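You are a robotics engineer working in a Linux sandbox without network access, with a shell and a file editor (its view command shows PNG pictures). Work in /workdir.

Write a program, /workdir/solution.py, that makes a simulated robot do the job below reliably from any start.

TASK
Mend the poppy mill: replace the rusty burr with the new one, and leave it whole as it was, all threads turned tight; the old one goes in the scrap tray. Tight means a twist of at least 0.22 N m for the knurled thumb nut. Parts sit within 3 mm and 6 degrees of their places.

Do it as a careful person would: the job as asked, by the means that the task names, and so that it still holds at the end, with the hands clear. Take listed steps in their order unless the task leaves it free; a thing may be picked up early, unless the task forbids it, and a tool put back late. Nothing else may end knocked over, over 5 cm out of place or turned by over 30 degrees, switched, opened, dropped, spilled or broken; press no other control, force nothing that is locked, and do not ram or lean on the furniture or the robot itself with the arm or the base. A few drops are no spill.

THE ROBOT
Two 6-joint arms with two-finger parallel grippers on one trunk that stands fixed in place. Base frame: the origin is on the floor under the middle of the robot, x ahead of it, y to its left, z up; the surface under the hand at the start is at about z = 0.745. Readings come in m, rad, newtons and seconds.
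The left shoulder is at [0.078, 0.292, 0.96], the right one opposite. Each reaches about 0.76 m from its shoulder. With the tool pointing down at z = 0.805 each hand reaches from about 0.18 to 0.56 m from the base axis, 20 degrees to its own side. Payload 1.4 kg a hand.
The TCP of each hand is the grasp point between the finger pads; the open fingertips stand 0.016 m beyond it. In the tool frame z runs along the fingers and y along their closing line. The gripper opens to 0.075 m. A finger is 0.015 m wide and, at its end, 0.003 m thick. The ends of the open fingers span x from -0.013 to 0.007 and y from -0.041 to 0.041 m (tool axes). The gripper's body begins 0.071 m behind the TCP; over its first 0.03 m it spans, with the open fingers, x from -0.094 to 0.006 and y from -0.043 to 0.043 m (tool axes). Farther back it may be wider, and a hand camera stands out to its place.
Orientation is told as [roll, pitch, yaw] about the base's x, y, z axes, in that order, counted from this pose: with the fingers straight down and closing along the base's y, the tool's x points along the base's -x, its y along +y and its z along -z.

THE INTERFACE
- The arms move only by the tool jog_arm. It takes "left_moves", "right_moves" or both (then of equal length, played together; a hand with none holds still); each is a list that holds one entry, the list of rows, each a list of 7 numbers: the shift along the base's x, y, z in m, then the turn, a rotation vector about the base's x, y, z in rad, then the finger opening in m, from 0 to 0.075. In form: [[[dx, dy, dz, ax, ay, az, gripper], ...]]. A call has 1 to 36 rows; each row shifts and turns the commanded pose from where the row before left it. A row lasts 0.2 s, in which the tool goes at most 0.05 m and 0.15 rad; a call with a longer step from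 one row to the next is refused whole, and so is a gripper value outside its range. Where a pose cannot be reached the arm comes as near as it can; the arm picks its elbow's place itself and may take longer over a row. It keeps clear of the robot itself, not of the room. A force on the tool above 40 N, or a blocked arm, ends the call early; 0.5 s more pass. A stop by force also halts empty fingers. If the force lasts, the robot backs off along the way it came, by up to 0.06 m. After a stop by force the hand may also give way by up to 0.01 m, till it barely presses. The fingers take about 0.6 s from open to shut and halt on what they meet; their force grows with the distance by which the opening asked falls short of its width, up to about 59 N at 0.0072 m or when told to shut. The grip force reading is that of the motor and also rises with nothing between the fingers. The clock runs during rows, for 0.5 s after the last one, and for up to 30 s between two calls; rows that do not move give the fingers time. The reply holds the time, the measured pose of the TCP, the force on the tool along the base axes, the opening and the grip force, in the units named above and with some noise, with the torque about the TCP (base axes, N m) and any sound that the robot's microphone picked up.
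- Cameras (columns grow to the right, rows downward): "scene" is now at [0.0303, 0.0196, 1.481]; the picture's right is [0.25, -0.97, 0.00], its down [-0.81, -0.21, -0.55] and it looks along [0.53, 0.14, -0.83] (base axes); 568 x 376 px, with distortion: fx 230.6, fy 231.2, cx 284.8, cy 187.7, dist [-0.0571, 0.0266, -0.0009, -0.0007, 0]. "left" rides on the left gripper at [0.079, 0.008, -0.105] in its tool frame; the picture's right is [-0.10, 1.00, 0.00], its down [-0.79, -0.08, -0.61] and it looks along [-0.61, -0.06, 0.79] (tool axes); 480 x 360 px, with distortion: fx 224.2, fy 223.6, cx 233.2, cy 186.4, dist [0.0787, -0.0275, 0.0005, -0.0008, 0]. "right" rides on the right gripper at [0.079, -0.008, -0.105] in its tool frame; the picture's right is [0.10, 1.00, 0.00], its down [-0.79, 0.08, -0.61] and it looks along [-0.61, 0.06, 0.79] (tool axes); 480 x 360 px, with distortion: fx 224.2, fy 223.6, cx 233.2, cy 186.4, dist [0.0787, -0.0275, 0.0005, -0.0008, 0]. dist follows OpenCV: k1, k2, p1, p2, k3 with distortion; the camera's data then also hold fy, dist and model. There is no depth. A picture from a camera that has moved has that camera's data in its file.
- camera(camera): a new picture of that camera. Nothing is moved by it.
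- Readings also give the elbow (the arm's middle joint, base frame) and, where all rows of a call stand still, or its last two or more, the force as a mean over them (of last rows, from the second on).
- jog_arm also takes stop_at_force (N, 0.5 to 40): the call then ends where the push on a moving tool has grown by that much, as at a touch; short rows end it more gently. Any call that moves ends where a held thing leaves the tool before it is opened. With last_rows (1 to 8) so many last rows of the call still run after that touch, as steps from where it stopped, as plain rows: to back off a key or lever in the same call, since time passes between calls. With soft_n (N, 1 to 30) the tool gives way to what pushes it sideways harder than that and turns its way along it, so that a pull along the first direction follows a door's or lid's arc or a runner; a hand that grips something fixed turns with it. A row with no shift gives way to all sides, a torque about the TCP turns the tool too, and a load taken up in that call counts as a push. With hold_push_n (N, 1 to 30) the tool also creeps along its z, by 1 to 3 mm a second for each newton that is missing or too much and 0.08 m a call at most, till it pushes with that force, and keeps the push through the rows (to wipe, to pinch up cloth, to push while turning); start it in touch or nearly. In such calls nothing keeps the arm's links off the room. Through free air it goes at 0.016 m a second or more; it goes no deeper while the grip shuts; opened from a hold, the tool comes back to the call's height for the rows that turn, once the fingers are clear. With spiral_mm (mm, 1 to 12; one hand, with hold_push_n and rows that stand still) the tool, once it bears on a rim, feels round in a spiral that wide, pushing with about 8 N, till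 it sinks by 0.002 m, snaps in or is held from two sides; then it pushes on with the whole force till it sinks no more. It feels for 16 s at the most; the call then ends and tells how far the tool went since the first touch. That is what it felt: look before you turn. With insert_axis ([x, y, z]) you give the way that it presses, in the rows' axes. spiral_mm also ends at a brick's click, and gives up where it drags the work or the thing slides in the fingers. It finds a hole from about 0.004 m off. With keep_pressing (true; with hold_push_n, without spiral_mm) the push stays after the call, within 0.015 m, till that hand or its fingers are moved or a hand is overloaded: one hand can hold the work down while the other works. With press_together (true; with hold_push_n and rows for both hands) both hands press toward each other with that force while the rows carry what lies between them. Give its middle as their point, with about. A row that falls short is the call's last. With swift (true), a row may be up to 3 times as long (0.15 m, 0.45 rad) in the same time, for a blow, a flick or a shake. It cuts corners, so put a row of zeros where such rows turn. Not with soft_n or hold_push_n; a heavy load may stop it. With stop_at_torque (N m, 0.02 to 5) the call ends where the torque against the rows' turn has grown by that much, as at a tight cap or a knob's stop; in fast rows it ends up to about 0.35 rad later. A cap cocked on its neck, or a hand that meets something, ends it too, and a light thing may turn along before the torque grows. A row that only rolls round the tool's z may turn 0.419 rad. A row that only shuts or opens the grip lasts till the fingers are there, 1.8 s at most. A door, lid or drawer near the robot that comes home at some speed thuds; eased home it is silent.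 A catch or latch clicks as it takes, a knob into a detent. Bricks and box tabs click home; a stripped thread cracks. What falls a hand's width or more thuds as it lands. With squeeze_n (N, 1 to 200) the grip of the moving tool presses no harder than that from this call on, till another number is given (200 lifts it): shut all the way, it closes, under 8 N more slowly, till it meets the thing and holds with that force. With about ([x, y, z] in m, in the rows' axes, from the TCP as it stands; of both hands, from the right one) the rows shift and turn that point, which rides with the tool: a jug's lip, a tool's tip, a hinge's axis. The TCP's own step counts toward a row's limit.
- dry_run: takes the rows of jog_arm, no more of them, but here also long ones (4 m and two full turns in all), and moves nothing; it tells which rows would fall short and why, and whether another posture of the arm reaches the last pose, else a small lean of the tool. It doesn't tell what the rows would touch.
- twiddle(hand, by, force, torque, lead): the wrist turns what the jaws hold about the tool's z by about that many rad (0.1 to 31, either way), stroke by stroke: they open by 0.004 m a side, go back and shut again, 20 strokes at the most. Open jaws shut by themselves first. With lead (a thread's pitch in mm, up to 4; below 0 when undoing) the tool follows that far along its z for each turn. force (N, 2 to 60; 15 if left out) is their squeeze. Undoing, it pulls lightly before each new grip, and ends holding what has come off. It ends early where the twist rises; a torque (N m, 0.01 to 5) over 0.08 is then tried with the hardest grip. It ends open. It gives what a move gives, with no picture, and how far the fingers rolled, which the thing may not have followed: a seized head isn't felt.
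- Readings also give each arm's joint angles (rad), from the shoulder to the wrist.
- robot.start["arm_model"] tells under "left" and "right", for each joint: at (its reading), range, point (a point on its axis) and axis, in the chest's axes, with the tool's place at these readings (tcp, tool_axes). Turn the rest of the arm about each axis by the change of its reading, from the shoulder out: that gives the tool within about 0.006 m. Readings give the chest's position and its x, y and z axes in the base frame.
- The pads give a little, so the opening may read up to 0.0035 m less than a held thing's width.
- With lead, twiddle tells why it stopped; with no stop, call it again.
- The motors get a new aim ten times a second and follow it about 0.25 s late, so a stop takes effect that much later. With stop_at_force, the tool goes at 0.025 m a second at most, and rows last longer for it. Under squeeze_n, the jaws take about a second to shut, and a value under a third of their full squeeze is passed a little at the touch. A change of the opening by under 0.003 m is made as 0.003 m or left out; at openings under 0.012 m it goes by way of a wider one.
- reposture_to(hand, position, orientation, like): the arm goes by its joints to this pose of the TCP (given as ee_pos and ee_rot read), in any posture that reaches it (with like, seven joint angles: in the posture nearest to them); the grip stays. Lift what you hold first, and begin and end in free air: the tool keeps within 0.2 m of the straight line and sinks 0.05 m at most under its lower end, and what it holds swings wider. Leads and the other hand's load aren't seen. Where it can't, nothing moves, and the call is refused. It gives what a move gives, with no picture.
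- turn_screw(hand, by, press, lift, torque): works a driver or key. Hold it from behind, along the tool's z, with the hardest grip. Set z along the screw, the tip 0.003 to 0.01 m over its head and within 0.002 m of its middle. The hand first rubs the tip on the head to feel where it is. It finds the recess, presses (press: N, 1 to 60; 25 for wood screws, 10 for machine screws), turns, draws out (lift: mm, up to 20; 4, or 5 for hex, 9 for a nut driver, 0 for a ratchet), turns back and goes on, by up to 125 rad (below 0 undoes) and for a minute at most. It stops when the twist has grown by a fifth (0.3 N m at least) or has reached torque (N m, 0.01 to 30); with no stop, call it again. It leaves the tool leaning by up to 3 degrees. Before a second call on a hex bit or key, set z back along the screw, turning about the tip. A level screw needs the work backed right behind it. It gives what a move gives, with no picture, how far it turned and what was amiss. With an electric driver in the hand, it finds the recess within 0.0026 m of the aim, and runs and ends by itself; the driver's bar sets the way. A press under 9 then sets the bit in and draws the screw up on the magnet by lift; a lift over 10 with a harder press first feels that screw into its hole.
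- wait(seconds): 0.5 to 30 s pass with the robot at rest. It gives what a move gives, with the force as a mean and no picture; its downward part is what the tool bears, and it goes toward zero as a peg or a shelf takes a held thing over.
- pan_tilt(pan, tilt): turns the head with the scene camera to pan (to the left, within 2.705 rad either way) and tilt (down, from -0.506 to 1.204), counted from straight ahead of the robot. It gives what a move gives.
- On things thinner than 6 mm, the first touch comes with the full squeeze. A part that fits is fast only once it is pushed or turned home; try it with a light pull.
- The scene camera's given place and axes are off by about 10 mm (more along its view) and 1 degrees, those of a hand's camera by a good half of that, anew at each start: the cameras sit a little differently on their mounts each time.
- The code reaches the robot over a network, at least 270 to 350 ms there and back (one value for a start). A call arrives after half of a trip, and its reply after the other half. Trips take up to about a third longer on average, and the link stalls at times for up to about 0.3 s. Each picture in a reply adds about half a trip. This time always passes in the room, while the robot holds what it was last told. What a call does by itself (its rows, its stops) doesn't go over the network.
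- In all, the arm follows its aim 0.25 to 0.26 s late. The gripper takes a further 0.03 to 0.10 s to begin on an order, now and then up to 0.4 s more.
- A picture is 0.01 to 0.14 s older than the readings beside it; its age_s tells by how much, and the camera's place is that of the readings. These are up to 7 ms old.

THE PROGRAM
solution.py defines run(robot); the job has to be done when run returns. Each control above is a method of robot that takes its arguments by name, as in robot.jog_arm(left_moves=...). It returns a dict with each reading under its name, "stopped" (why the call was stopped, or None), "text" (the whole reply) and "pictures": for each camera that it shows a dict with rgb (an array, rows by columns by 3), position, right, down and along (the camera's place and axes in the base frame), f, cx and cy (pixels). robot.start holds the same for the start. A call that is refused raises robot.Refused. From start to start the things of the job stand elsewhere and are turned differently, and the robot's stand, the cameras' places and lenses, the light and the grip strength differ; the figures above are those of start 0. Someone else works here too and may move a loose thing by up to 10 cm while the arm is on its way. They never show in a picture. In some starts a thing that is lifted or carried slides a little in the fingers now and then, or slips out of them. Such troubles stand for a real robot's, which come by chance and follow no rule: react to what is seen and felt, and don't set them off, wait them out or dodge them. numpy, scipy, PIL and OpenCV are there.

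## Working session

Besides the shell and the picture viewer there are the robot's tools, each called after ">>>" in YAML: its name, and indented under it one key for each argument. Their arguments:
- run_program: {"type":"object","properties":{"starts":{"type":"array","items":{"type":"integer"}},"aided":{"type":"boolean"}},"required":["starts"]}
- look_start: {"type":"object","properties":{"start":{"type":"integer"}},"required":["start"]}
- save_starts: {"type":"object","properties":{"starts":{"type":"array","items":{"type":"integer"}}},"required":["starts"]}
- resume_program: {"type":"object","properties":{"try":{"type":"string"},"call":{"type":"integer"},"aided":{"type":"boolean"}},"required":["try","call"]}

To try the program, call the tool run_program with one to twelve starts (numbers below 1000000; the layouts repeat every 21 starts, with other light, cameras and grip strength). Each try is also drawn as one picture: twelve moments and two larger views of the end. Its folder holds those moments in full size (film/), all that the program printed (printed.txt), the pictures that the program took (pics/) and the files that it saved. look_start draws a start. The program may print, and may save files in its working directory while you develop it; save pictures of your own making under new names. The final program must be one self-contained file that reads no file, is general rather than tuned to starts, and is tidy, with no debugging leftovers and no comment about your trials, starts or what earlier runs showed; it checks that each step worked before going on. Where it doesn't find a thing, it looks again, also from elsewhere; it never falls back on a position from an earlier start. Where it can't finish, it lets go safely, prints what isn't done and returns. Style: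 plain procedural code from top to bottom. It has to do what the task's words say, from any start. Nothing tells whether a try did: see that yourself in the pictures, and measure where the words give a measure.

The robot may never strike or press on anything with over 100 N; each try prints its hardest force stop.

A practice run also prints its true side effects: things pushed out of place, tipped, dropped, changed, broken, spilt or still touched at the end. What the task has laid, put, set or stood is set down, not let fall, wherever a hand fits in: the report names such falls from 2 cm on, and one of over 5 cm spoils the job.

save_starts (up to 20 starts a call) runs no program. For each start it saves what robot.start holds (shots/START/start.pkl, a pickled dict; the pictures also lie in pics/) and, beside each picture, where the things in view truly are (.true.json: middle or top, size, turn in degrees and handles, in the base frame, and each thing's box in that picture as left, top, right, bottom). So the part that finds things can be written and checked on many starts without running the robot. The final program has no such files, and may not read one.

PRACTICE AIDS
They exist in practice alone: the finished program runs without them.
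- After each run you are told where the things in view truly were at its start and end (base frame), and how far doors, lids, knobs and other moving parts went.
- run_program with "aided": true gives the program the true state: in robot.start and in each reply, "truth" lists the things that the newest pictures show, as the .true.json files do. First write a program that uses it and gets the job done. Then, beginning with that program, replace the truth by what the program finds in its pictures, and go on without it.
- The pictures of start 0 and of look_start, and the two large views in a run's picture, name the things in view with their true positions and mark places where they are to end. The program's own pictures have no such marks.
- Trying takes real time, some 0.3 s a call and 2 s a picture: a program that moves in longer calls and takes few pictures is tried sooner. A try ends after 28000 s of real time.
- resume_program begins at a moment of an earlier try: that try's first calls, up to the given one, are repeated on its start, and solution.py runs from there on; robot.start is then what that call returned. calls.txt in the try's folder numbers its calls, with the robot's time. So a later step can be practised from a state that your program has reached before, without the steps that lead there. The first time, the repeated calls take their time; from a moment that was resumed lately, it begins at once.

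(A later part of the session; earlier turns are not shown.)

```bash
cd /workdir && ls runs/045_start107/pics/*.png | sed 's/.*\///' | tail -n 45 | tr '\n' ' '; cat mont.py
```

```text
354_left.png 357_left.png 364_left.png 366_left.png 377_left.png 380_left.png 389_left.png 391_left.png 401_left.png 404_left.png 477_left.png 496_left.png 498_left.png 500_left.png 502_left.png 504_left.png 507_left.png 518_left.png 521_left.png 529_left.png 535_left.png 542_left.png 546_left.png 552_left.png 560_left.png 580_left.png 583_left.png 589_left.png 594_left.png 599_left.png 610_left.png 613_left.png 618_left.png 623_left.png 628_left.png 639_left.png 641_left.png 647_left.png 652_left.png 657_left.png 668_left.png 670_left.png 675_left.png 681_left.png 686_left.png import sys,cv2,numpy as np
def mont(files,out,cols=3,scale=1.0,crop=None,label=True):
    ims=[]
    for f in files:
        im=cv2.imread(f) if isinstance(f,str) else f
        if crop: im=im[crop[1]:crop[3],crop[0]:crop[2]]
        im=cv2.resize(im,None,fx=scale,fy=scale,interpolation=cv2.INTER_CUBIC)
        if label and isinstance(f,str): cv2.putText(im,f[-32:],(2,12),0,0.4,(0,255,255),1)
        ims.append(im)
    h=max(i.shape[0] for i in ims);w=max(i.shape[1] for i in ims)
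    rows=(len(ims)+cols-1)//cols
    M=np.zeros((rows*h,cols*w,3),np.uint8)
    for k,i in enumerate(ims):
        M[k//cols*h:k//cols*h+i.shape[0],k%cols*w:k%cols*w+i.shape[1]]=i
    cv2.imwrite(out,M)
if __name__=='__main__':
    mont(sys.argv[4:],sys.argv[1],int(sys.argv[2]),float(sys.argv[3]))
```

```bash
cd /workdir/runs/045_start107/pics && python /workdir/mont.py /tmp/a.png 4 0.8 477_left.png 496_left.png 498_left.png 500_left.png 502_left.png 504_left.png 507_left.png 518_left.png 521_left.png 529_left.png 535_left.png 542_left.png 546_left.png 552_left.png 560_left.png 580_left.png 583_left.png 589_left.png 594_left.png 599_left.png
```

```text
(no output)
```

View /tmp/a.png

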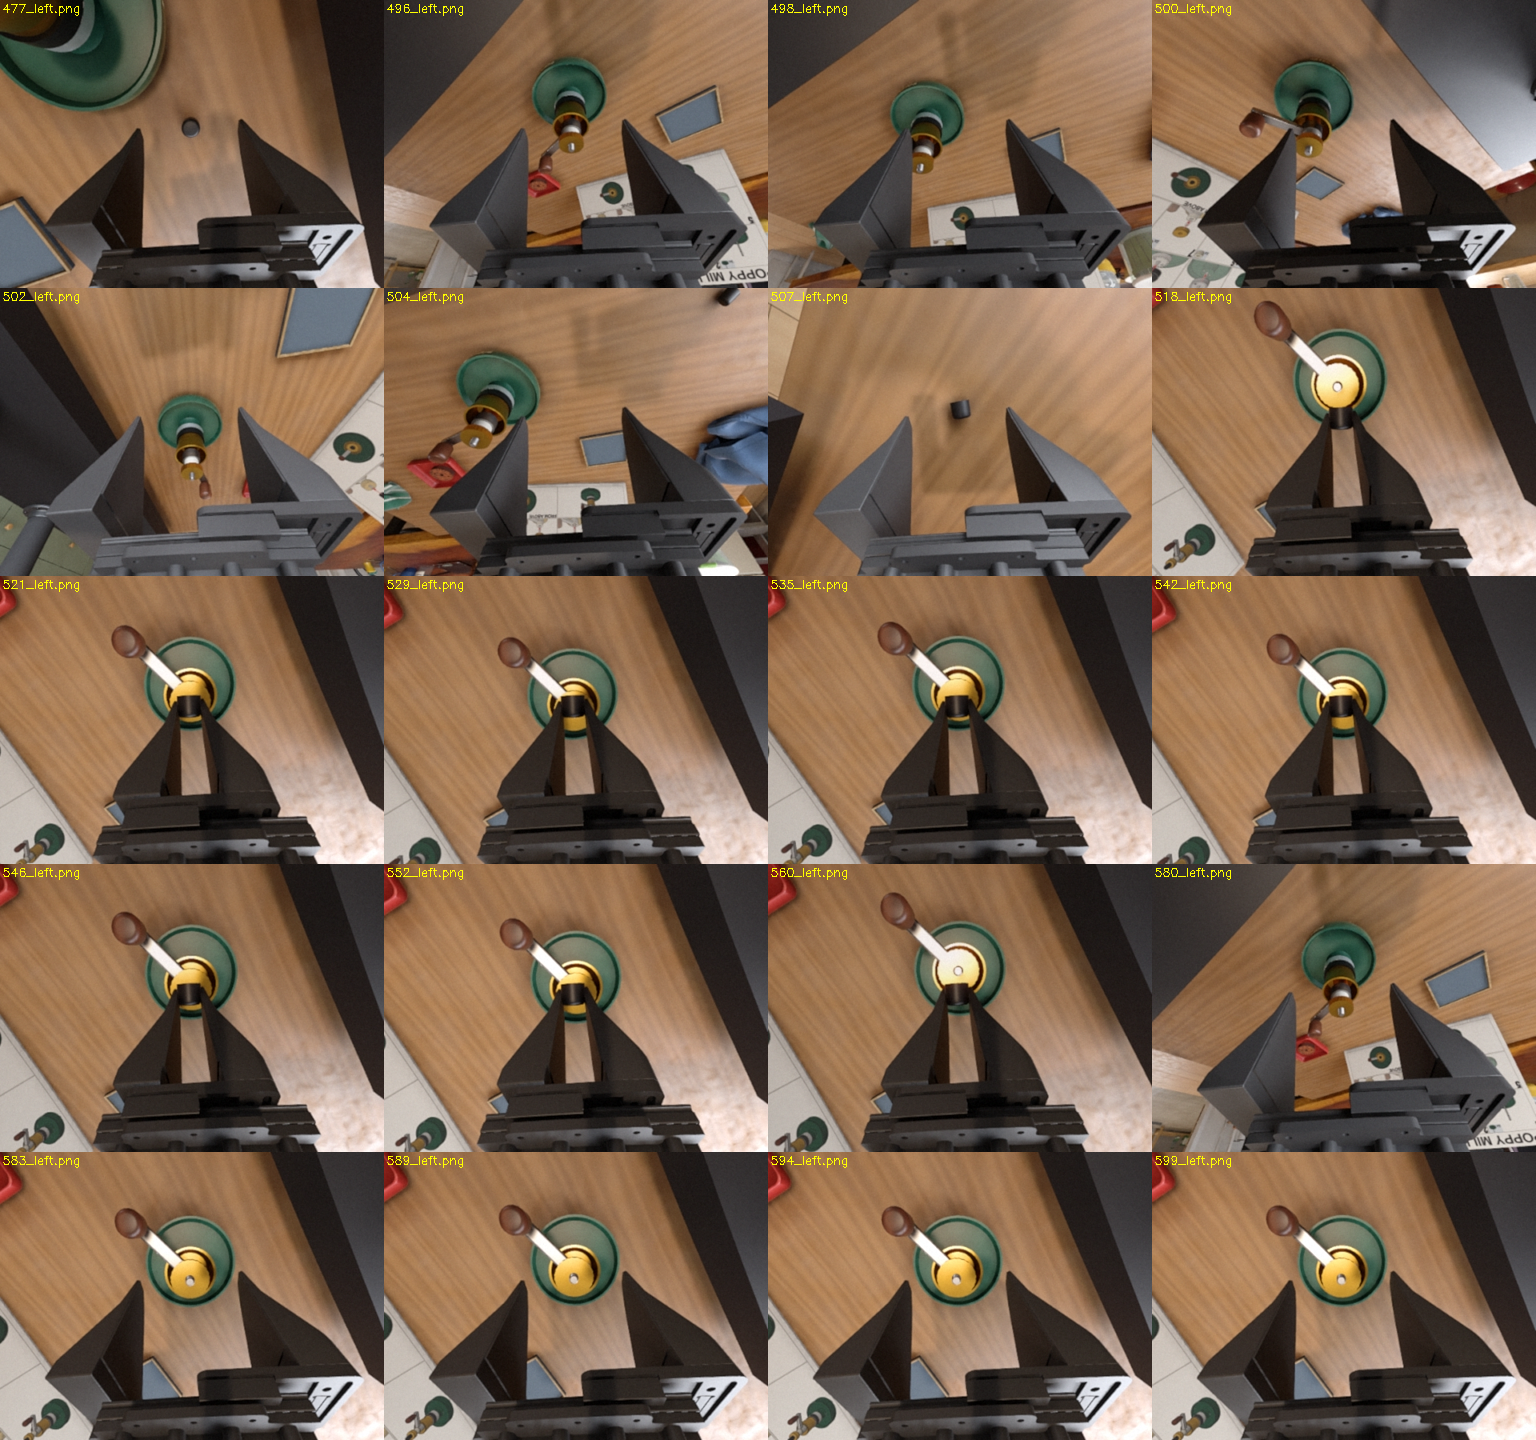

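```bash
cd /workdir && for s in 25 27 28 31 34 35 36 37 39 40; do echo "s$s: $(grep -o 'twist [-0-9.]* Tz [-0-9.]*' runs/041_start$s/log.txt | tail -n 7 | awk '{printf "%s/%s ", $2,$4}')"; done; grep -n "twist" hooks.py; grep "twist" runs/041_start25/log.txt | tail -n 8 | cut -c1-200; python - <<'E'
import dev,pickle
R=dev.records('runs/041_start25')
for k,kw,r in R[::-1]:
    if r.get('truth'):
        for t in r['truth']:
            if 'nut' in t['name'] or 'cap' in t['name']: print(t)
        break
E
```

```text
s25: 0.04/0.06 0.04/0.07 0.01/0.09 0.09/0.07 0.13/0.24 0.37/0.43 0.56/0.55 
s27: 0.10/0.06 0.12/0.12 0.10/0.08 0.16/0.17 0.31/0.37 0.40/0.37 0.49/0.44 
s28: 0.01/0.08 0.03/0.09 0.03/0.13 0.08/0.1 0.18/0.21 0.28/0.31 0.40/0.4 
s31: 0.06/0.1 0.04/0.06 0.10/0.12 0.13/0.1 0.32/0.26 0.36/0.39 0.47/0.46 
s34: 0.08/0.11 0.09/0.07 -0.02/0.03 0.01/0.11 0.15/0.14 0.40/0.34 0.43/0.43 
s35: 0.14/0.15 0.17/0.12 0.18/0.16 0.26/0.22 0.31/0.28 0.40/0.33 0.45/0.47 
s36: 0.04/0.07 0.05/0.08 0.01/0.13 0.12/0.12 0.31/0.37 0.34/0.39 0.42/0.47 
s37: -0.11/0.04 0.04/0.1 0.11/0.19 0.28/0.36 0.23/0.35 0.40/0.53 0.54/0.68 
s39: 0.00/0.09 0.03/0.1 0.03/0.08 -0.01/0.13 0.09/0.19 0.35/0.39 0.42/0.46 
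s40: -0.03/0.11 -0.00/0.13 0.03/0.12 0.08/0.16 0.33/0.4 0.14/0.31 0.44/0.46 
85:    wrap('twist',lambda o,arm:log('twist %.2f'%o,'Tz',r.last['left_ft_torque'][2]))
436 796 twist -0.01 Tz 0.08
441 806 twist 0.04 Tz 0.06
443 809 twist 0.04 Tz 0.07
445 812 twist 0.01 Tz 0.09
447 815 twist 0.09 Tz 0.07
452 825 twist 0.13 Tz 0.24
454 828 twist 0.37 Tz 0.43
456 831 twist 0.56 Tz 0.55
{'name': 'knurled thumb nut', 'centre': [0.456, 0.07, 0.88], 'size': [0.036, 0.034, 0.014], 'yaw': -75.0, 'tilt': 0, 'foot_top_z': [0.873, 0.887]}
{'name': 'axle cap', 'centre': [0.456, 0.07, 0.896], 'size': [0.018, 0.018, 0.016], 'yaw': -68.0, 'tilt': 0, 'foot_top_z': [0.888, 0.904]}
```

```bash
cd /workdir/runs/045_start102/pics && ls *.png | tail -n 36 | tr '\n' ' '; F=$(ls *_left.png | tail -n 34 | head -n 32); python - $F <<'E'
import sys; sys.path.insert(0,'/workdir')
from mont import mont
mont(sys.argv[1:],'/tmp/a.png',8,1.4,(170,90,310,230))
E
```

```text
362_left.png 364_left.png 376_left.png 378_left.png 385_left.png 387_left.png 398_left.png 400_left.png 475_left.png 482_left.png 485_left.png 492_left.png 497_left.png 501_left.png 508_left.png 514_left.png 521_left.png 530_left.png 540_left.png 551_left.png 562_left.png 572_left.png 581_left.png 592_left.png 603_left.png 613_left.png 623_left.png 635_left.png 645_left.png 662_left.png 671_left.png 673_left.png 681_left.png 683_left.png 694_left.png 696_left.png 
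```

View /tmp/a.png

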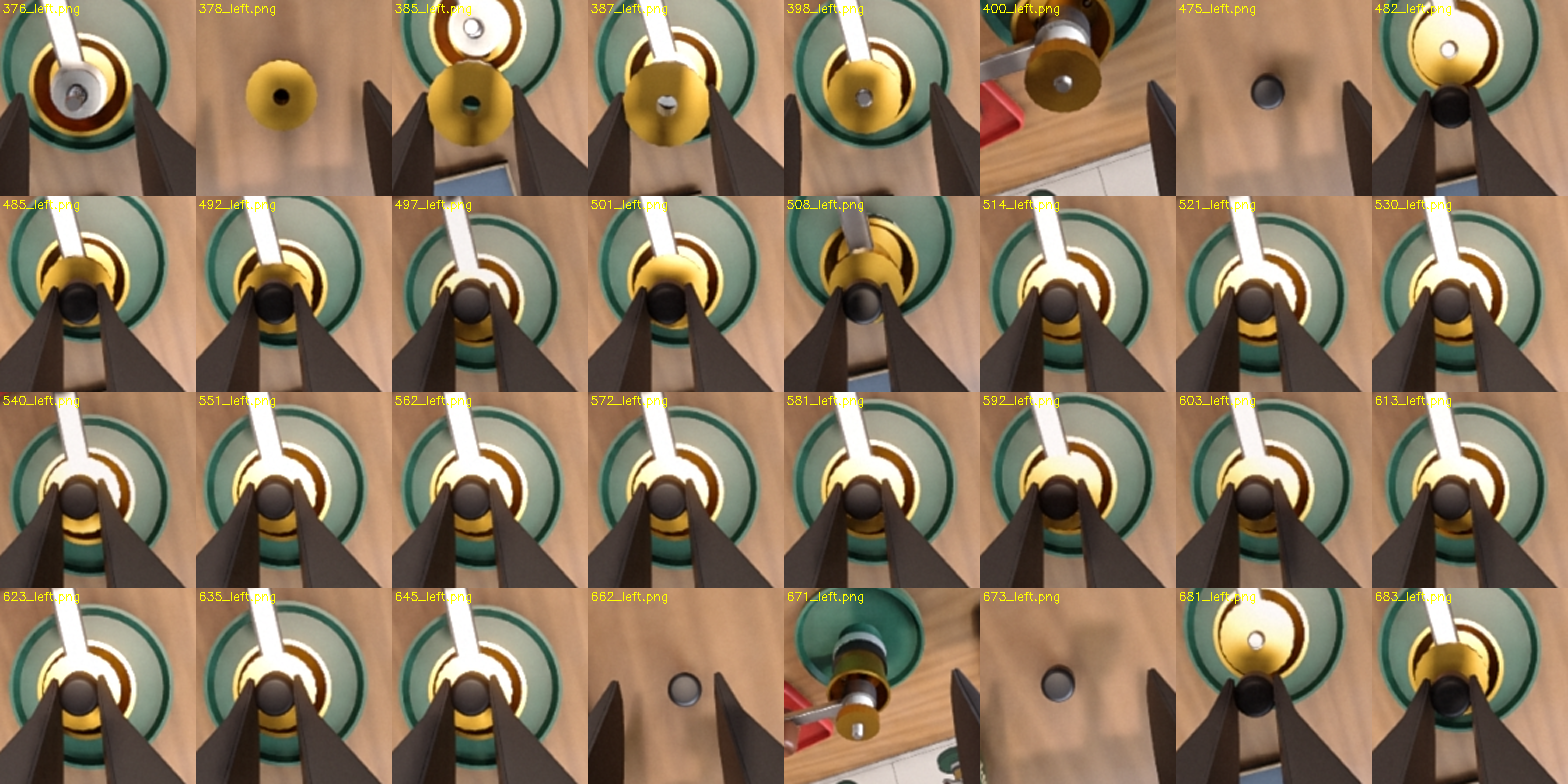

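```bash
cd /workdir && cat ed.py && cat hooks.py | cut -c1-260
```

```text
import glob
def rep(old,new,count=1):
    hits=[f for f in sorted(glob.glob('/workdir/src/*.py')) if old in open(f).read()]
    n=sum(open(f).read().count(old) for f in hits)
    assert n==count or (count==0 and n),(n,old[:70])
    for f in hits:
        s=open(f).read().replace(old,new); open(f,'w').write(s)
def func(name,new):
    import re
    for f in sorted(glob.glob('/workdir/src/*.py')):
        s=open(f).read(); m=re.search(r'^def '+name+r'\(.*?(?=^\S|\Z)',s.replace('\n','\n'),re.S|re.M)
        if m:
            a=m.start(); m2=re.search(r'^\S',s[a+1:],re.M); k=s.index('\n',a); m2=re.search(r'^\S',s[k:],re.M); b=k+m2.start() if m2 else len(s)
            open(f,'w').write(s[:a]+(new.strip('\n')+('\n\n\n' if m2 else '\n') if new.strip() else '')+s[b:]); return
    raise KeyError(name)
import numpy as np, cv2, os, re
from dev import End
TRUE={'rusty burr':'rusty burr','new burr':'new burr','runner':'dark runner','hopper':'brass hopper','collar':'thrust collar','nut':'knurled thumb nut','cap':'axle cap','mill':'poppy mill foot','scrap tray':'scrap tray'}
HALF={'rusty burr':6,'new burr':6,'runner':10,'hopper':23.5,'collar':6,'nut':7,'cap':8,'mill':76,'scrap tray':11}
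def install(sol,r,f,draw=None,stop=None,data=None):
    sol.print=lambda *a:(print(r.n,*a),print(r.n,'PRINT',*a,file=f,flush=True))
    W=sol.world; depth=[0]
    def log(*a): print(re.sub(r'(?<=\[) +| +(?=\])','',re.sub(' +',' ',' '.join(map(str,[r.n,round(r.t),*a])))),file=f,flush=True)
    r.log=log; sol.log=log
    def name(x):
        if hasattr(x,'name'): return x.name
        if isinstance(x,np.ndarray) and x.shape==(3,): return str((x*1000).round())
        if isinstance(x,(float,np.floating)): return '%.3f'%x
        return str(x) if isinstance(x,(int,str)) else ''
    def vs(thing):
        if thing is None or thing.p is None or W.foot.p is None: return ''
        c=(thing.p+thing.R[:,2]*HALF[thing.name]/1000-W.foot.p)*1000; s=f'{thing.name} {c} yaw={np.degrees(sol.yaw_of(thing.R)):.1f}'+(f' tilt={np.degrees(thing.R[:2,2])}' if thing.place=='hand' else '')
        t=r.seen.get(TRUE[thing.name]); m=r.truth.get('poppy mill foot')
        if t and m and r.reply.get('pictures'): s+=f" ERR={c-(np.array(t['centre'])-np.r_[m['centre'][:2],.745])*1000} true {t['yaw']:.0f},{t['tilt']}"
        return s
    def armst(a): return f'p={(a.p-(W.foot.p if W.foot.p is not None else 0))*1000} yaw={np.degrees(sol.yaw_of(a.R)):.0f} w={a.width*1000:.1f}'
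    def wrap(n,after=None,enter=False):
        if not hasattr(sol,n): return
        fn=getattr(sol,n)
        def g(*a,**k):
            if enter: log('>',n,*[name(x) for x in a]); depth[0]+=1
            if stop and stop==(n,*[name(x) for x in a][:len(stop)-1]): raise End('stop at %s'%(stop,))
            try: out=fn(*a,**k)
            except Exception as e:
                if enter: log('EXC',repr(e))
                raise
            finally: depth[0]-=enter
            if after: after(out,*a,**k)
            return out
        setattr(sol,n,g)
    last={}
    def on_refine(out,view,edges_at,doubt,change,windows): last.update(view=view,edges=edges_at(out[0]),out=out,doubt=doubt)
    def pic(tag,extra=None):
        if draw and 'view' in last:
            v,e=last['view'],last['edges']; im=v.rgb[:,:,::-1].copy(); im[v.mask>0]=im[v.mask>0]*.8+[40,0,0]
            im=cv2.resize(np.clip(im,0,255).astype(np.uint8),None,fx=3,fy=3,interpolation=cv2.INTER_CUBIC)
            uv=e.uv if extra is None else extra
            for u,w in uv:
                if abs(u)<2000 and abs(w)<2000: cv2.circle(im,(int((u+.5)*24-4),int((w+.5)*24-4)),8,(0,255,255) if extra is None else (255,0,255),-1,cv2.LINE_AA,3)
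            c=np.clip((np.percentile(uv,5,0)+np.percentile(uv,95,0))*1.5,0,[1440,1080]) if len(uv) else [720,540]; h=int(np.clip(np.ptp(uv,axis=0).max()*1.5+40,120,540)) if len(uv) else 540
            if im.shape[1]==1440:
                x0=int(np.clip(c[0]-h,0,1440-2*h)); y0=int(np.clip(c[1]-h,0,1080-2*h)); im=cv2.resize(cv2.rotate(im[y0:y0+2*h,x0:x0+2*h],cv2.ROTATE_180),(480,480),interpolation=cv2.INTER_AREA if h>240 else cv2.INTER_CUBIC)
            cv2.imwrite(f'{draw}/{r.n:03d}_{tag}.png',im)
    def res():
        if 'out' not in last: return ''
        c,d,s=last['out']; return f"share={s:.2f} n={len(last['edges'].uv)} d={c[:3]*1000}{np.degrees(c[3:])}"
    def keep(kind,thing,view,arm=None):
        if data is not None and 'view' in last: data.append(dict(kind=kind,n=r.n,view=last['view'],thing=sol.SimpleNamespace(**vars(thing)),mill=W.foot.p,truth=dict(r.seen),arm=arm and sol.SimpleNamespace(**vars(arm)),out=last['out'],doubt=last['doubt']))
    def on_sight(out,arm,view,thing,reach=0):
        mill=thing is W.foot
        log('mill' if mill else 'table',out,res(),last.get('sweep',''),'|',vs(arm.part if mill else thing)); pic('mill' if mill else 'table')
        if out: keep('mill' if mill else 'table',sol.mill_shape() if mill else thing,view,arm)
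        last.clear()
    def on_held(out,arm,view):
        log('held',out,res(),'hold',arm.hold_p*1000,'lean %.1f'%np.degrees(sol.held_lean(arm))); pic('held')
        if out: keep('held',arm.part,view,arm)
        last.clear()
    def on_table(out,view,thing,*a):
        log('table',out,res(),last.get('sweep',''),vs(thing)); pic('table')
        if out: keep('table',thing,view)
        last.clear()
    def on_yaw(out,view,thing,span):
        log('yaw',out,vs(thing)); last.update(view=view,edges=None); pic('yaw_'+thing.name[:3],sol.pixels(view,thing.p+thing.marks[0]@thing.R.T)); last.clear()
    def on_sweep(out,view,thing,reach):
        last['sweep']='sweep=%.2f'%out[0]
        if view.mask.shape[1]!=480:
            t=r.truth.get(TRUE[thing.name]); log('head',thing.name,'%.2f'%out[0],out[1]*1000,t and (out[1][:2]-t['centre'][:2])*1000)
    def on_cam(out,arm): log('camera',out,res(),arm.camera_p*1000); pic('fingers'); last.clear()
    wrap('refine',on_refine); wrap('sweep',on_sweep); wrap('sight',on_sight); wrap('sight_held',on_held); wrap('sight_on_table',on_table); wrap('measure_yaw',on_yaw); wrap('calibrate_camera',on_cam)
    def on_drive(out,arm,path,push=0,**k):
        p=sol.true_pose(arm,path[-1])[0]; log('drive'+(f' push {push}' if push else ''),armst(arm),'miss',(arm.p-p)*1000,'' if not arm.part else f'z={arm.part.p[2]*1000:.1f}',f'F={r.last[arm.name+"_wrist_force"][2]}' if push else '')
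    wrap('drive',on_drive); wrap('nudge',lambda o,arm,p,*a,**k:log('nudge miss',(arm.p-p)*1000)); wrap('set_fingers',lambda o,arm,g:log('fingers',g,armst(arm)))
    def on_press(out,arm,push):
        if r.spy(): log('spy',vs(arm.part),'mill yaw',r.truth['poppy mill foot']['yaw'])
    wrap('press',on_press)
    wrap('creep',lambda o,arm,c,w:log('creep',(c*1000).round(),armst(arm)))
    wrap('try_on_pins',lambda o,seat,yaw:log('pins: %.1f over seat'%((o-seat)*1000)))
    wrap("find_on_axle",lambda o,view,part:log('on axle',o,vs(part)))
    wrap('grasp',lambda o,arm,part:log('grasp',o,'w=%.1f'%(arm.width*1000)))
    wrap('twist',lambda o,arm:log('twist %.2f'%o,'Tz',r.last['left_ft_torque'][2]))
    for n in('survey','calibrate','pull_off','park','set_down','unscrew','scrap_rusty_burr','pick_up','put_on','fetch','thread_on','slide_home','screw_down','find_on_table','find_from_head','recover','finish','take_off','find_mill','find_fallen','find_on_axle'
```

```bash
cd /workdir && cp -r src /tmp/src_v1 && python - <<'E'
from ed import *
func('roll_nut_over','''
def roll_over(part):
    """Turn the held nut or cap over on the table, in two quarter turns of the hand. In between it
    lies on its side, with an open finger to its left and right."""
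    arm = world.left
    forth, back, level = 39 * DEG, -43 * DEG, 0.0105
    spot, yaw = first(((spot, yaw) for spot in free_spots(part, part.p) for yaw, _ in sideways(arm, spot, [0])
                       if all(any(attitudes(arm, part, spot, [(yaw, lean)])) for lean in (back, forth, held_lean(arm)))),
                      f"turn the {part.name} over")
    set_down(arm, spot, yaw)
    grip = part.p + level * UP
    for height, lean in ((part.width / 2, back), (level, -forth)):
        go(arm, grip + 0.01 * UP, attitude(yaw, forth))
        reach_down(arm, grip, attitude(yaw, forth), 2 * MM)
        if not grasp(arm, part):
            raise Trouble(f"the {part.name} cannot be turned over")
        go(arm, grip + 0.025 * UP, arm.R, step=0.015, free=False)
        go(arm, grip + 0.025 * UP, attitude(yaw, lean))
        go(arm, np.r_[grip[:2], height - MM], attitude(yaw, lean), step=0.008, push=2.5)
        press(arm, 5)
        release(arm, "table", arm.p * [1, 1, 0])
        grip = part.p + (part.width / 2 + 0.003) * UP - 0.005 * heading(yaw)
    go(arm, arm.p + 0.04 * UP, attitude(yaw, -20 * DEG))
    find_on_table(arm, part)
''')
rep('        roll_nut_over()\n','        roll_over(part)\n')
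rep('TWIST = 0.40','TWIST = 0.43')
E
grep -n "roll_nut_over" *.py | cut -c1-100
cat > exp_cap.py <<'E'
import numpy as np, pickle, copy
def snap(sol,r,part,tag,out):
    W=sol.world; arm=W.left; DEG=sol.DEG
    for yaw,lean,h in ((100,-22,0.06),(-100,-22,0.06),(0,5,0.21),(70,5,0.21)):
        try:
            sol.gaze(arm,part.p,yaw*DEG,lean*DEG,h)
        except sol.Trouble as e:
            r.log('gaze fail',yaw,e); continue
        view=sol.look(arm); view=sol.only(view,part)
        t=r.seen.get({'cap':'axle cap','collar':'thrust collar'}[part.name]); m=r.truth['poppy mill foot']
        r.log('snap',tag,yaw,t and (t['centre'],t['yaw'],t['tilt']),part.p*1000)
        out.append(dict(tag=tag,gaze=(yaw,lean,h),view=sol.altered(view,rgb=view.rgb.astype(np.uint8),logs=None),part=sol.altered(part,holder=None),truth=t,mill=m,foot=W.foot.p,n=r.n))
        pickle.dump(out,open('snaps.pkl','wb'))
def take(sol,part):
    arm=sol.world.left
    return sol.pick_up(arm,part,lambda: sol.any_attitude(arm,part))
def lay(sol,r,part,turn_by):
    W=sol.world; arm=W.left; DEG=sol.DEG; UP=sol.UP; att=sol.attitude
    forth,back=39*DEG,-43*DEG
    yaw=sol.first((y for y,_ in sol.ahead(arm,part.p,[0])[turn_by:] if all(any(sol.attitudes(arm,part,part.p,[(y,l)])) for l in (forth,back))),'lay')
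    grip=part.p+0.009*UP
    sol.travel(arm,grip+0.04*UP,att(yaw,forth)); sol.find_on_table(arm,part); grip=part.p+0.009*UP; arm.opening=sol.opening_for(part)
    sol.reach_down(arm,grip,att(yaw,forth),0.002)
    if not sol.grasp(arm,part): raise sol.Trouble('lay grasp')
    sol.go(arm,grip+0.025*UP,arm.R,step=0.015,free=False); sol.go(arm,grip+0.025*UP,att(yaw,back))
    sol.go(arm,np.r_[grip[:2],part.width/2-0.001],att(yaw,back),step=0.008,push=2.5); sol.press(arm,5)
    sol.release(arm,'table',arm.p*[1,1,0]); sol.go(arm,arm.p+0.04*UP,att(yaw,-20*DEG))
    r.log('laid with hand yaw',yaw/DEG)
def main(sol,r):
    import dev
    sol.set_up(r); W=sol.world; out=[]
    for step,parts,_ in sol.plan()[:4]:
        if not sol.attempt(step,parts): return
    k=int(W.foot.p[1]*1e4)%9
    snap(sol,r,W.cap,'up',out); snap(sol,r,W.collar,'up',out)
    take(sol,W.cap); sol.roll_over(W.cap); snap(sol,r,W.cap,'inverted',out)
    dev.save_state(sol,r,4,f'state_{r.n}.pkl'); r.log('state inverted')
    lay(sol,r,W.cap,k+3); snap(sol,r,W.cap,'lying',out)
    dev.save_state(sol,r,4,f'state_{r.n}.pkl'); r.log('state cap lying')
    lay(sol,r,W.collar,11-k); snap(sol,r,W.collar,'lying',out)
    dev.save_state(sol,r,4,f'state_{r.n}.pkl'); r.log('state both lying')
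    print([ (o['tag'],o['truth'] and o['truth']['tilt']) for o in out if o['gaze'][0]==100])
E
./go.sh "main=exp_cap.main" "import exp_cap"; cat solution.py
```

```text
hooks.py:86:    for n in('survey','calibrate','pull_off','park','set_down','unscrew','scrap_rusty_bu
mock.py:80:                a=W.left; yaw,lean=sol.mill_attitude(part); sol.fetch(part,yaw,lean); sol
solution.py:1541:def roll_nut_over():
solution.py:1579:        roll_nut_over()
import sys
sys.path.insert(0,'/workdir')
import dev
import exp_cap
def run(robot):
    dev.run(robot,main=exp_cap.main)
```

```bash
cd /workdir && sed -i "s/'roll_nut_over'/'roll_over','stand_up','inspect'/" hooks.py && sed -i "s/sol.roll_nut_over()/sol.roll_over(part)/" mock.py && sed -n 86,90p hooks.py | cut -c150-500
```

```text
w_down','find_on_table','find_from_head','recover','finish','take_off','find_mill','find_fallen','find_on_axle','roll_over','stand_up','inspect','grip_on_mill','loosen','try_on_pins','empty_hand','let_go','reach_down','rock'): wrap(n,enter=True)
```

>>> run_program:
  starts: [0,2,3,7,9,12,17,104]
  aided: true

```text
start 0: the program ran to its end; ended at 317 s after 156 calls; force stops 0; side effects: none; picture: runs/046_start0/film.png
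truly, at the start (base frame, m): poppy mill foot middle [0.441, 0.165, 0.821], turned -83.0 degrees; new burr middle [0.528, 0.369, 0.757], turned -105.0 degrees; dark runner middle [0.441, 0.165, 0.809], turned -83.0 degrees; brass hopper middle [0.441, 0.165, 0.837], turned -83.0 degrees; mill crank middle [0.445, 0.131, 0.868], turned -83.0 degrees; thrust collar middle [0.441, 0.165, 0.867], turned -83.0 degrees; knurled thumb nut middle [0.441, 0.165, 0.88], turned -83.0 degrees; axle cap middle [0.441, 0.165, 0.896], turned -83.0 degrees; rusty burr middle [0.441, 0.165, 0.793], turned -83.0 degrees; scrap top [0.543, -0.088, 0.749], turned -113.0 degrees; serviette middle [0.544, -0.363, 0.766], its own corners [[0.512, -0.341, 0.746], [0.521, -0.447, 0.746], [0.634, -0.363, 0.757], [0.534, -0.266, 0.746]], 22% lying open; scrap tray middle [0.543, -0.088, 0.756], turned -113.0 degrees; spares board middle [0.528, 0.369, 0.75], turned -105.0 degrees
truly, at the end (base frame, m): poppy mill foot middle [0.441, 0.165, 0.821], turned -83.0 degrees; new burr middle [0.528, 0.369, 0.757], turned -105.0 degrees; dark runner middle [0.441, 0.165, 0.809], turned -83.0 degrees; brass hopper middle [0.441, 0.165, 0.837], turned -83.0 degrees; mill crank middle [0.445, 0.131, 0.868], turned -83.0 degrees; thrust collar middle [0.336, 0.264, 0.751], turned -70.0 degrees; knurled thumb nut middle [0.28, 0.148, 0.752], turned -7.0 degrees; axle cap middle [0.327, 0.349, 0.754], turned -178.0 degrees; rusty burr middle [0.441, 0.165, 0.793], turned -83.0 degrees; scrap top [0.543, -0.088, 0.749], turned -113.0 degrees; spares board middle [0.528, 0.369, 0.75], turned -105.0 degrees; serviette middle [0.544, -0.363, 0.766], its own corners [[0.512, -0.341, 0.746], [0.521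, -0.447, 0.746], [0.634, -0.363, 0.757], [0.534, -0.266, 0.746]], 22% lying open; blue shorts middle [0.589, 0.675, 0.78], its own corners (two of the hem, then the upper outer ends) [[0.548, 0.683, 0.746], [0.56, 0.584, 0.746], [0.671, 0.575, 0.75], [0.702, 0.703, 0.748]], the middle of its top edge [0.617, 0.611, 0.746], 18% lying open
EXC Trouble('the cap cannot be turned over')
calls 156 t 316.8 real 588

start 2: the program ran to its end; ended at 325 s after 161 calls; force stops 0; side effects: none; picture: runs/046_start2/film.png
truly, at the start (base frame, m): poppy mill foot middle [0.309, 0.133, 0.821], turned -77.0 degrees; new burr middle [0.524, 0.298, 0.757], turned -91.0 degrees; dark runner middle [0.309, 0.132, 0.809], turned -77.0 degrees; brass hopper middle [0.309, 0.132, 0.837], turned -77.0 degrees; mill crank middle [0.317, 0.1, 0.868], turned -77.0 degrees; knurled thumb nut middle [0.309, 0.133, 0.88], turned -77.0 degrees; axle cap middle [0.309, 0.133, 0.896], turned -77.0 degrees; rusty burr middle [0.309, 0.132, 0.793], turned -77.0 degrees; scrap top [0.498, -0.144, 0.749], turned -95.0 degrees; serviette middle [0.544, -0.413, 0.766], its own corners [[0.512, -0.391, 0.746], [0.521, -0.497, 0.746], [0.634, -0.413, 0.757], [0.534, -0.316, 0.746]], 22% lying open; scrap tray middle [0.498, -0.144, 0.756], turned -95.0 degrees; spares board middle [0.524, 0.298, 0.75], turned -91.0 degrees
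truly, at the end (base frame, m): poppy mill foot middle [0.309, 0.133, 0.821], turned -77.0 degrees; new burr middle [0.524, 0.298, 0.757], turned -91.0 degrees; dark runner middle [0.309, 0.132, 0.809], turned -77.0 degrees; brass hopper middle [0.309, 0.133, 0.837], turned -77.0 degrees; mill crank middle [0.316, 0.099, 0.868], turned -77.0 degrees; thrust collar middle [0.351, 0.254, 0.751], turned -55.0 degrees; knurled thumb nut middle [0.278, 0.339, 0.752], turned 49.0 degrees; axle cap middle [0.297, 0.444, 0.754], turned 30.0 degrees; rusty burr middle [0.309, 0.133, 0.793], turned -77.0 degrees; scrap top [0.498, -0.144, 0.749], turned -95.0 degrees; spares board middle [0.524, 0.298, 0.75], turned -91.0 degrees; blue shorts middle [0.589, 0.625, 0.78], its own corners (two of the hem, then the upper outer ends) [[0.548, 0.633, 0.746], [0.56, 0.534, 0.746], [0.671, 0.525, 0.75], [0.702, 0.653, 0.748]], the middle of its top edge [0.617, 0.561, 0.746], 18% lying open; serviette middle [0.544, -0.413, 0.766], its own corners [[0.512, -0.391, 0.746], [0.521, -0.497, 0.746], [0.634, -0.413, 0.757], [0.534, -0.316, 0.746]], 22% lying open
EXC Trouble('the cap cannot be turned over')
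calls 161 t 324.7 real 603

start 3: the program ran to its end; ended at 370 s after 190 calls; force stops 0; side effects: none; picture: runs/046_start3/film.png
truly, at the start (base frame, m): poppy mill foot middle [0.486, 0.23, 0.821], turned -114.0 degrees; new burr middle [0.553, 0.46, 0.757], turned 147.0 degrees; dark runner middle [0.486, 0.23, 0.809], turned -114.0 degrees; brass hopper middle [0.486, 0.23, 0.837], turned -114.0 degrees; mill crank middle [0.473, 0.199, 0.868], turned -114.0 degrees; thrust collar middle [0.486, 0.23, 0.867], turned -114.0 degrees; knurled thumb nut middle [0.486, 0.23, 0.88], turned -114.0 degrees; axle cap middle [0.486, 0.23, 0.896], turned -114.0 degrees; rusty burr middle [0.486, 0.23, 0.793], turned -114.0 degrees; scrap top [0.496, -0.053, 0.749], turned -81.0 degrees; serviette middle [0.544, -0.313, 0.766], its own corners [[0.512, -0.291, 0.746], [0.521, -0.397, 0.746], [0.634, -0.313, 0.757], [0.534, -0.216, 0.746]], 22% lying open; scrap tray middle [0.496, -0.053, 0.756], turned -81.0 degrees; spares board middle [0.528, 0.442, 0.75], turned -105.0 degrees
truly, at the end (base frame, m): poppy mill foot middle [0.486, 0.23, 0.821], turned -114.0 degrees; new burr middle [0.553, 0.46, 0.757], turned 147.0 degrees; dark runner middle [0.486, 0.23, 0.809], turned -114.0 degrees; brass hopper middle [0.486, 0.23, 0.837], turned -114.0 degrees; mill crank middle [0.472, 0.199, 0.868], turned -114.0 degrees; thrust collar middle [0.381, 0.307, 0.751], turned -102.0 degrees; knurled thumb nut middle [0.303, 0.209, 0.752], turned -26.0 degrees; axle cap middle [0.32, 0.28, 0.754], turned -1.0 degrees; rusty burr middle [0.486, 0.23, 0.793], turned -114.0 degrees; scrap top [0.496, -0.053, 0.749], turned -81.0 degrees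; spares board middle [0.528, 0.442, 0.75], turned -105.0 degrees; scrap tray middle [0.496, -0.053, 0.756], turned -81.0 degrees; serviette middle [0.544, -0.313, 0.766], its own corners [[0.512, -0.291, 0.746], [0.521, -0.397, 0.746], [0.634, -0.313, 0.757], [0.534, -0.216, 0.746]], 22% lying open
EXC Trouble('lay grasp')
calls 190 t 370.2 real 718

start 7: the program ran to its end; ended at 462 s after 216 calls; force stops 0; side effects: none; picture: runs/046_start7/film.png
truly, at the start (base frame, m): poppy mill foot middle [0.38, 0.061, 0.821], turned -102.0 degrees; new burr middle [0.552, 0.265, 0.757], turned 34.0 degrees; dark runner middle [0.38, 0.061, 0.809], turned -102.0 degrees; brass hopper middle [0.38, 0.061, 0.837], turned -102.0 degrees; mill crank middle [0.373, 0.029, 0.868], turned -102.0 degrees; thrust collar middle [0.38, 0.061, 0.867], turned -102.0 degrees; knurled thumb nut middle [0.38, 0.061, 0.88], turned -102.0 degrees; axle cap middle [0.38, 0.061, 0.896], turned -102.0 degrees; rusty burr middle [0.38, 0.061, 0.793], turned -102.0 degrees; scrap top [0.545, -0.127, 0.749], turned -98.0 degrees; spares board middle [0.528, 0.271, 0.75], turned -113.0 degrees; scrap tray middle [0.545, -0.127, 0.756], turned -98.0 degrees
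truly, at the end (base frame, m): poppy mill foot middle [0.38, 0.061, 0.821], turned -102.0 degrees; new burr middle [0.552, 0.265, 0.757], turned 34.0 degrees; dark runner middle [0.38, 0.061, 0.809], turned -102.0 degrees; brass hopper middle [0.379, 0.061, 0.837], turned -102.0 degrees; mill crank middle [0.372, 0.028, 0.868], turned -102.0 degrees; thrust collar middle [0.262, 0.226, 0.751], turned 54.0 degrees; knurled thumb nut middle [0.32, 0.197, 0.752], turned -3.0 degrees; axle cap middle [0.337, 0.273, 0.754], turned 55.0 degrees; rusty burr middle [0.38, 0.061, 0.793], turned -102.0 degrees; scrap top [0.545, -0.127, 0.749], turned -98.0 degrees; serviette middle [0.544, -0.413, 0.766], its own corners [[0.512, -0.391, 0.746], [0.52, -0.498, 0.746], [0.634, -0.413, 0.757], [0.534, -0.316, 0.746]], 22% lying open; spares board middle [0.528, 0.271, 0.75], turned -113.0 degrees
[('up', 0), ('up', 0), ('inverted', 83), ('lying', 83), ('lying', 180)]
calls 216 t 461.2 real 852

start 9: the program ran to its end; ended at 359 s after 181 calls; force stops 0; side effects: none; picture: runs/046_start9/film.png
truly, at the start (base frame, m): poppy mill foot middle [0.469, 0.048, 0.821], turned -73.0 degrees; new burr middle [0.52, 0.298, 0.757], turned -109.0 degrees; dark runner middle [0.469, 0.048, 0.809], turned -73.0 degrees; brass hopper middle [0.469, 0.048, 0.837], turned -73.0 degrees; mill crank middle [0.479, 0.016, 0.868], turned -73.0 degrees; thrust collar middle [0.469, 0.048, 0.867], turned -73.0 degrees; knurled thumb nut middle [0.469, 0.048, 0.88], turned -73.0 degrees; axle cap middle [0.469, 0.048, 0.896], turned -73.0 degrees; rusty burr middle [0.469, 0.048, 0.793], turned -73.0 degrees; scrap top [0.564, -0.206, 0.749], turned -71.0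 degrees; scrap tray middle [0.564, -0.206, 0.756], turned -71.0 degrees; spares board middle [0.52, 0.298, 0.75], turned -109.0 degrees; blue shorts middle [0.589, 0.575, 0.78], its own corners (two of the hem, then the upper outer ends) [[0.548, 0.583, 0.746], [0.56, 0.484, 0.746], [0.671, 0.474, 0.75], [0.702, 0.603, 0.748]], the middle of its top edge [0.618, 0.511, 0.746], 18% lying open
truly, at the end (base frame, m): poppy mill foot middle [0.469, 0.048, 0.821], turned -73.0 degrees; new burr middle [0.52, 0.298, 0.757], turned -109.0 degrees; dark runner middle [0.469, 0.048, 0.809], turned -73.0 degrees; brass hopper middle [0.469, 0.048, 0.837], turned -73.0 degrees; mill crank middle [0.478, 0.015, 0.868], turned -73.0 degrees; thrust collar middle [0.284, 0.106, 0.751], turned -92.0 degrees; knurled thumb nut middle [0.326, 0.167, 0.752], turned 26.0 degrees; axle cap middle [0.312, 0.033, 0.753], turned -53.0 degrees; rusty burr middle [0.469, 0.048, 0.793], turned -73.0 degrees; scrap top [0.564, -0.206, 0.749], turned -71.0 degrees; spares board middle [0.52, 0.298, 0.75], turned -109.0 degrees; scrap tray middle [0.564, -0.206, 0.756], turned -71.0 degrees; serviette middle [0.544, -0.463, 0.766], its own corners [[0.512, -0.441, 0.746], [0.52, -0.548, 0.746], [0.634, -0.463, 0.757], [0.534, -0.366, 0.746]], 22% lying open; mill leaflet middle [0.755, -0.054, 0.878], turned -91.0 degrees
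EXC Trouble('the cap cannot be turned over')
calls 181 t 359.2 real 671

start 12: the program ran to its end; ended at 465 s after 232 calls; force stops 0; side effects: none; picture: runs/046_start12/film.png
truly, at the start (base frame, m): poppy mill foot middle [0.44, -0.034, 0.821], turned -52.0 degrees; new burr middle [0.54, 0.156, 0.757], turned -119.0 degrees; dark runner middle [0.44, -0.034, 0.809], turned -52.0 degrees; brass hopper middle [0.44, -0.034, 0.837], turned -52.0 degrees; mill crank middle [0.461, -0.06, 0.868], turned -52.0 degrees; thrust collar middle [0.44, -0.034, 0.867], turned -52.0 degrees; knurled thumb nut middle [0.44, -0.034, 0.88], turned -52.0 degrees; axle cap middle [0.44, -0.034, 0.896], turned -52.0 degrees; rusty burr middle [0.44, -0.034, 0.793], turned -52.0 degrees; scrap top [0.558, -0.236, 0.749], turned -73.0 degrees; scrap tray middle [0.558, -0.236, 0.756], turned -73.0 degrees; spares board middle [0.527, 0.182, 0.75], turned -99.0 degrees; serviette middle [0.544, -0.513, 0.766], its own corners [[0.512, -0.491, 0.746], [0.52, -0.598, 0.746], [0.634, -0.513, 0.757], [0.534, -0.416, 0.746]], 22% lying open
truly, at the end (base frame, m): poppy mill foot middle [0.44, -0.034, 0.821], turned -52.0 degrees; new burr middle [0.54, 0.156, 0.757], turned -119.0 degrees; dark runner middle [0.44, -0.034, 0.809], turned -52.0 degrees; brass hopper middle [0.44, -0.034, 0.837], turned -52.0 degrees; mill crank middle [0.461, -0.061, 0.868], turned -52.0 degrees; thrust collar middle [0.366, 0.108, 0.751], turned -60.0 degrees; knurled thumb nut middle [0.285, 0.087, 0.752], turned 3.0 degrees; axle cap middle [0.31, 0.181, 0.753], turned -178.0 degrees; rusty burr middle [0.44, -0.034, 0.793], turned -52.0 degrees; scrap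 top [0.558, -0.236, 0.749], turned -73.0 degrees; spares board middle [0.527, 0.182, 0.75], turned -99.0 degrees; serviette middle [0.544, -0.513, 0.766], its own corners [[0.512, -0.491, 0.746], [0.52, -0.598, 0.746], [0.634, -0.513, 0.757], [0.534, -0.416, 0.746]], 22% lying open
126 Trouble: the nut slipped out of the fingers.
134 Trouble: the crank cannot be made out.
142 Trouble: the crank cannot be made out.
EXC Trouble('the cap cannot be turned over')
calls 232 t 464.9 real 868

start 17: the program ran to its end; ended at 380 s after 196 calls; force stops 0; side effects: none; picture: runs/046_start17/film.png
truly, at the start (base frame, m): poppy mill foot middle [0.522, 0.173, 0.821], turned -101.0 degrees; new burr middle [0.563, 0.379, 0.757], turned -42.0 degrees; dark runner middle [0.522, 0.173, 0.809], turned -101.0 degrees; brass hopper middle [0.522, 0.173, 0.837], turned -101.0 degrees; mill crank middle [0.516, 0.14, 0.868], turned -101.0 degrees; thrust collar middle [0.522, 0.173, 0.867], turned -101.0 degrees; knurled thumb nut middle [0.522, 0.173, 0.88], turned -101.0 degrees; axle cap middle [0.522, 0.173, 0.896], turned -101.0 degrees; rusty burr middle [0.522, 0.173, 0.793], turned -101.0 degrees; scrap top [0.564, -0.051, 0.749], turned -115.0 degrees; serviette middle [0.594, -0.363, 0.766], its own corners [[0.562, -0.341, 0.746], [0.571, -0.447, 0.746], [0.684, -0.363, 0.757], [0.584, -0.266, 0.746]], 22% lying open; scrap tray middle [0.564, -0.051, 0.756], turned -115.0 degrees; spares board middle [0.576, 0.382, 0.75], turned -58.0 degrees
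truly, at the end (base frame, m): poppy mill foot middle [0.522, 0.173, 0.821], turned -101.0 degrees; new burr middle [0.563, 0.379, 0.757], turned -42.0 degrees; dark runner middle [0.522, 0.173, 0.809], turned -101.0 degrees; brass hopper middle [0.522, 0.173, 0.837], turned -101.0 degrees; mill crank middle [0.515, 0.14, 0.868], turned -101.0 degrees; thrust collar middle [0.395, 0.265, 0.751], turned -112.0 degrees; knurled thumb nut middle [0.36, 0.152, 0.752], turned -33.0 degrees; axle cap middle [0.309, 0.28, 0.754], turned -6.0 degrees; rusty burr middle [0.522, 0.173, 0.793], turned -101.0 degrees; scrap top [0.564, -0.051, 0.749], turned -115.0 degrees; spares board middle [0.576, 0.382, 0.75], turned -58.0 degrees; scrap tray middle [0.564, -0.051, 0.756], turned -115.0 degrees; serviette middle [0.594, -0.363, 0.766], its own corners [[0.562, -0.341, 0.746], [0.571, -0.447, 0.746], [0.684, -0.363, 0.757], [0.584, -0.266, 0.746]], 22% lying open
EXC Trouble('the cap cannot be turned over')
calls 196 t 379.4 real 714

start 104: the program ran to its end; ended at 425 s after 203 calls; force stops 0; side effects: none; picture: runs/046_start104/film.png
truly, at the start (base frame, m): poppy mill foot middle [0.432, 0.026, 0.821], turned -113.0 degrees; new burr middle [0.53, 0.221, 0.757], turned 77.0 degrees; dark runner middle [0.432, 0.026, 0.809], turned -113.0 degrees; brass hopper middle [0.432, 0.026, 0.837], turned -113.0 degrees; mill crank middle [0.419, -0.005, 0.868], turned -113.0 degrees; thrust collar middle [0.432, 0.026, 0.867], turned -113.0 degrees; knurled thumb nut middle [0.432, 0.026, 0.88], turned -113.0 degrees; axle cap middle [0.432, 0.026, 0.896], turned -113.0 degrees; rusty burr middle [0.432, 0.026, 0.793], turned -113.0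 degrees; scrap top [0.527, -0.205, 0.749], turned -61.0 degrees; scrap tray middle [0.527, -0.205, 0.756], turned -61.0 degrees; spares board middle [0.529, 0.23, 0.75], turned -60.0 degrees
truly, at the end (base frame, m): poppy mill foot middle [0.432, 0.026, 0.821], turned -113.0 degrees; new burr middle [0.53, 0.221, 0.757], turned 77.0 degrees; dark runner middle [0.431, 0.026, 0.809], turned -113.0 degrees; brass hopper middle [0.431, 0.026, 0.837], turned -113.0 degrees; mill crank middle [0.418, -0.005, 0.868], turned -113.0 degrees; thrust collar middle [0.343, 0.165, 0.751], turned -100.0 degrees; knurled thumb nut middle [0.264, 0.062, 0.752], turned -39.0 degrees; axle cap middle [0.283, 0.258, 0.756], turned -122.0 degrees; rusty burr middle [0.432, 0.026, 0.793], turned -113.0 degrees; scrap top [0.527, -0.205, 0.749], turned -61.0 degrees; serviette middle [0.544, -0.463, 0.766], its own corners [[0.512, -0.441, 0.746], [0.52, -0.548, 0.746], [0.634, -0.463, 0.757], [0.534, -0.366, 0.746]], 22% lying open; spares board middle [0.529, 0.23, 0.75], turned -60.0 degrees
EXC Trouble('there is no way to lay')
calls 203 t 424.6 real 778
```

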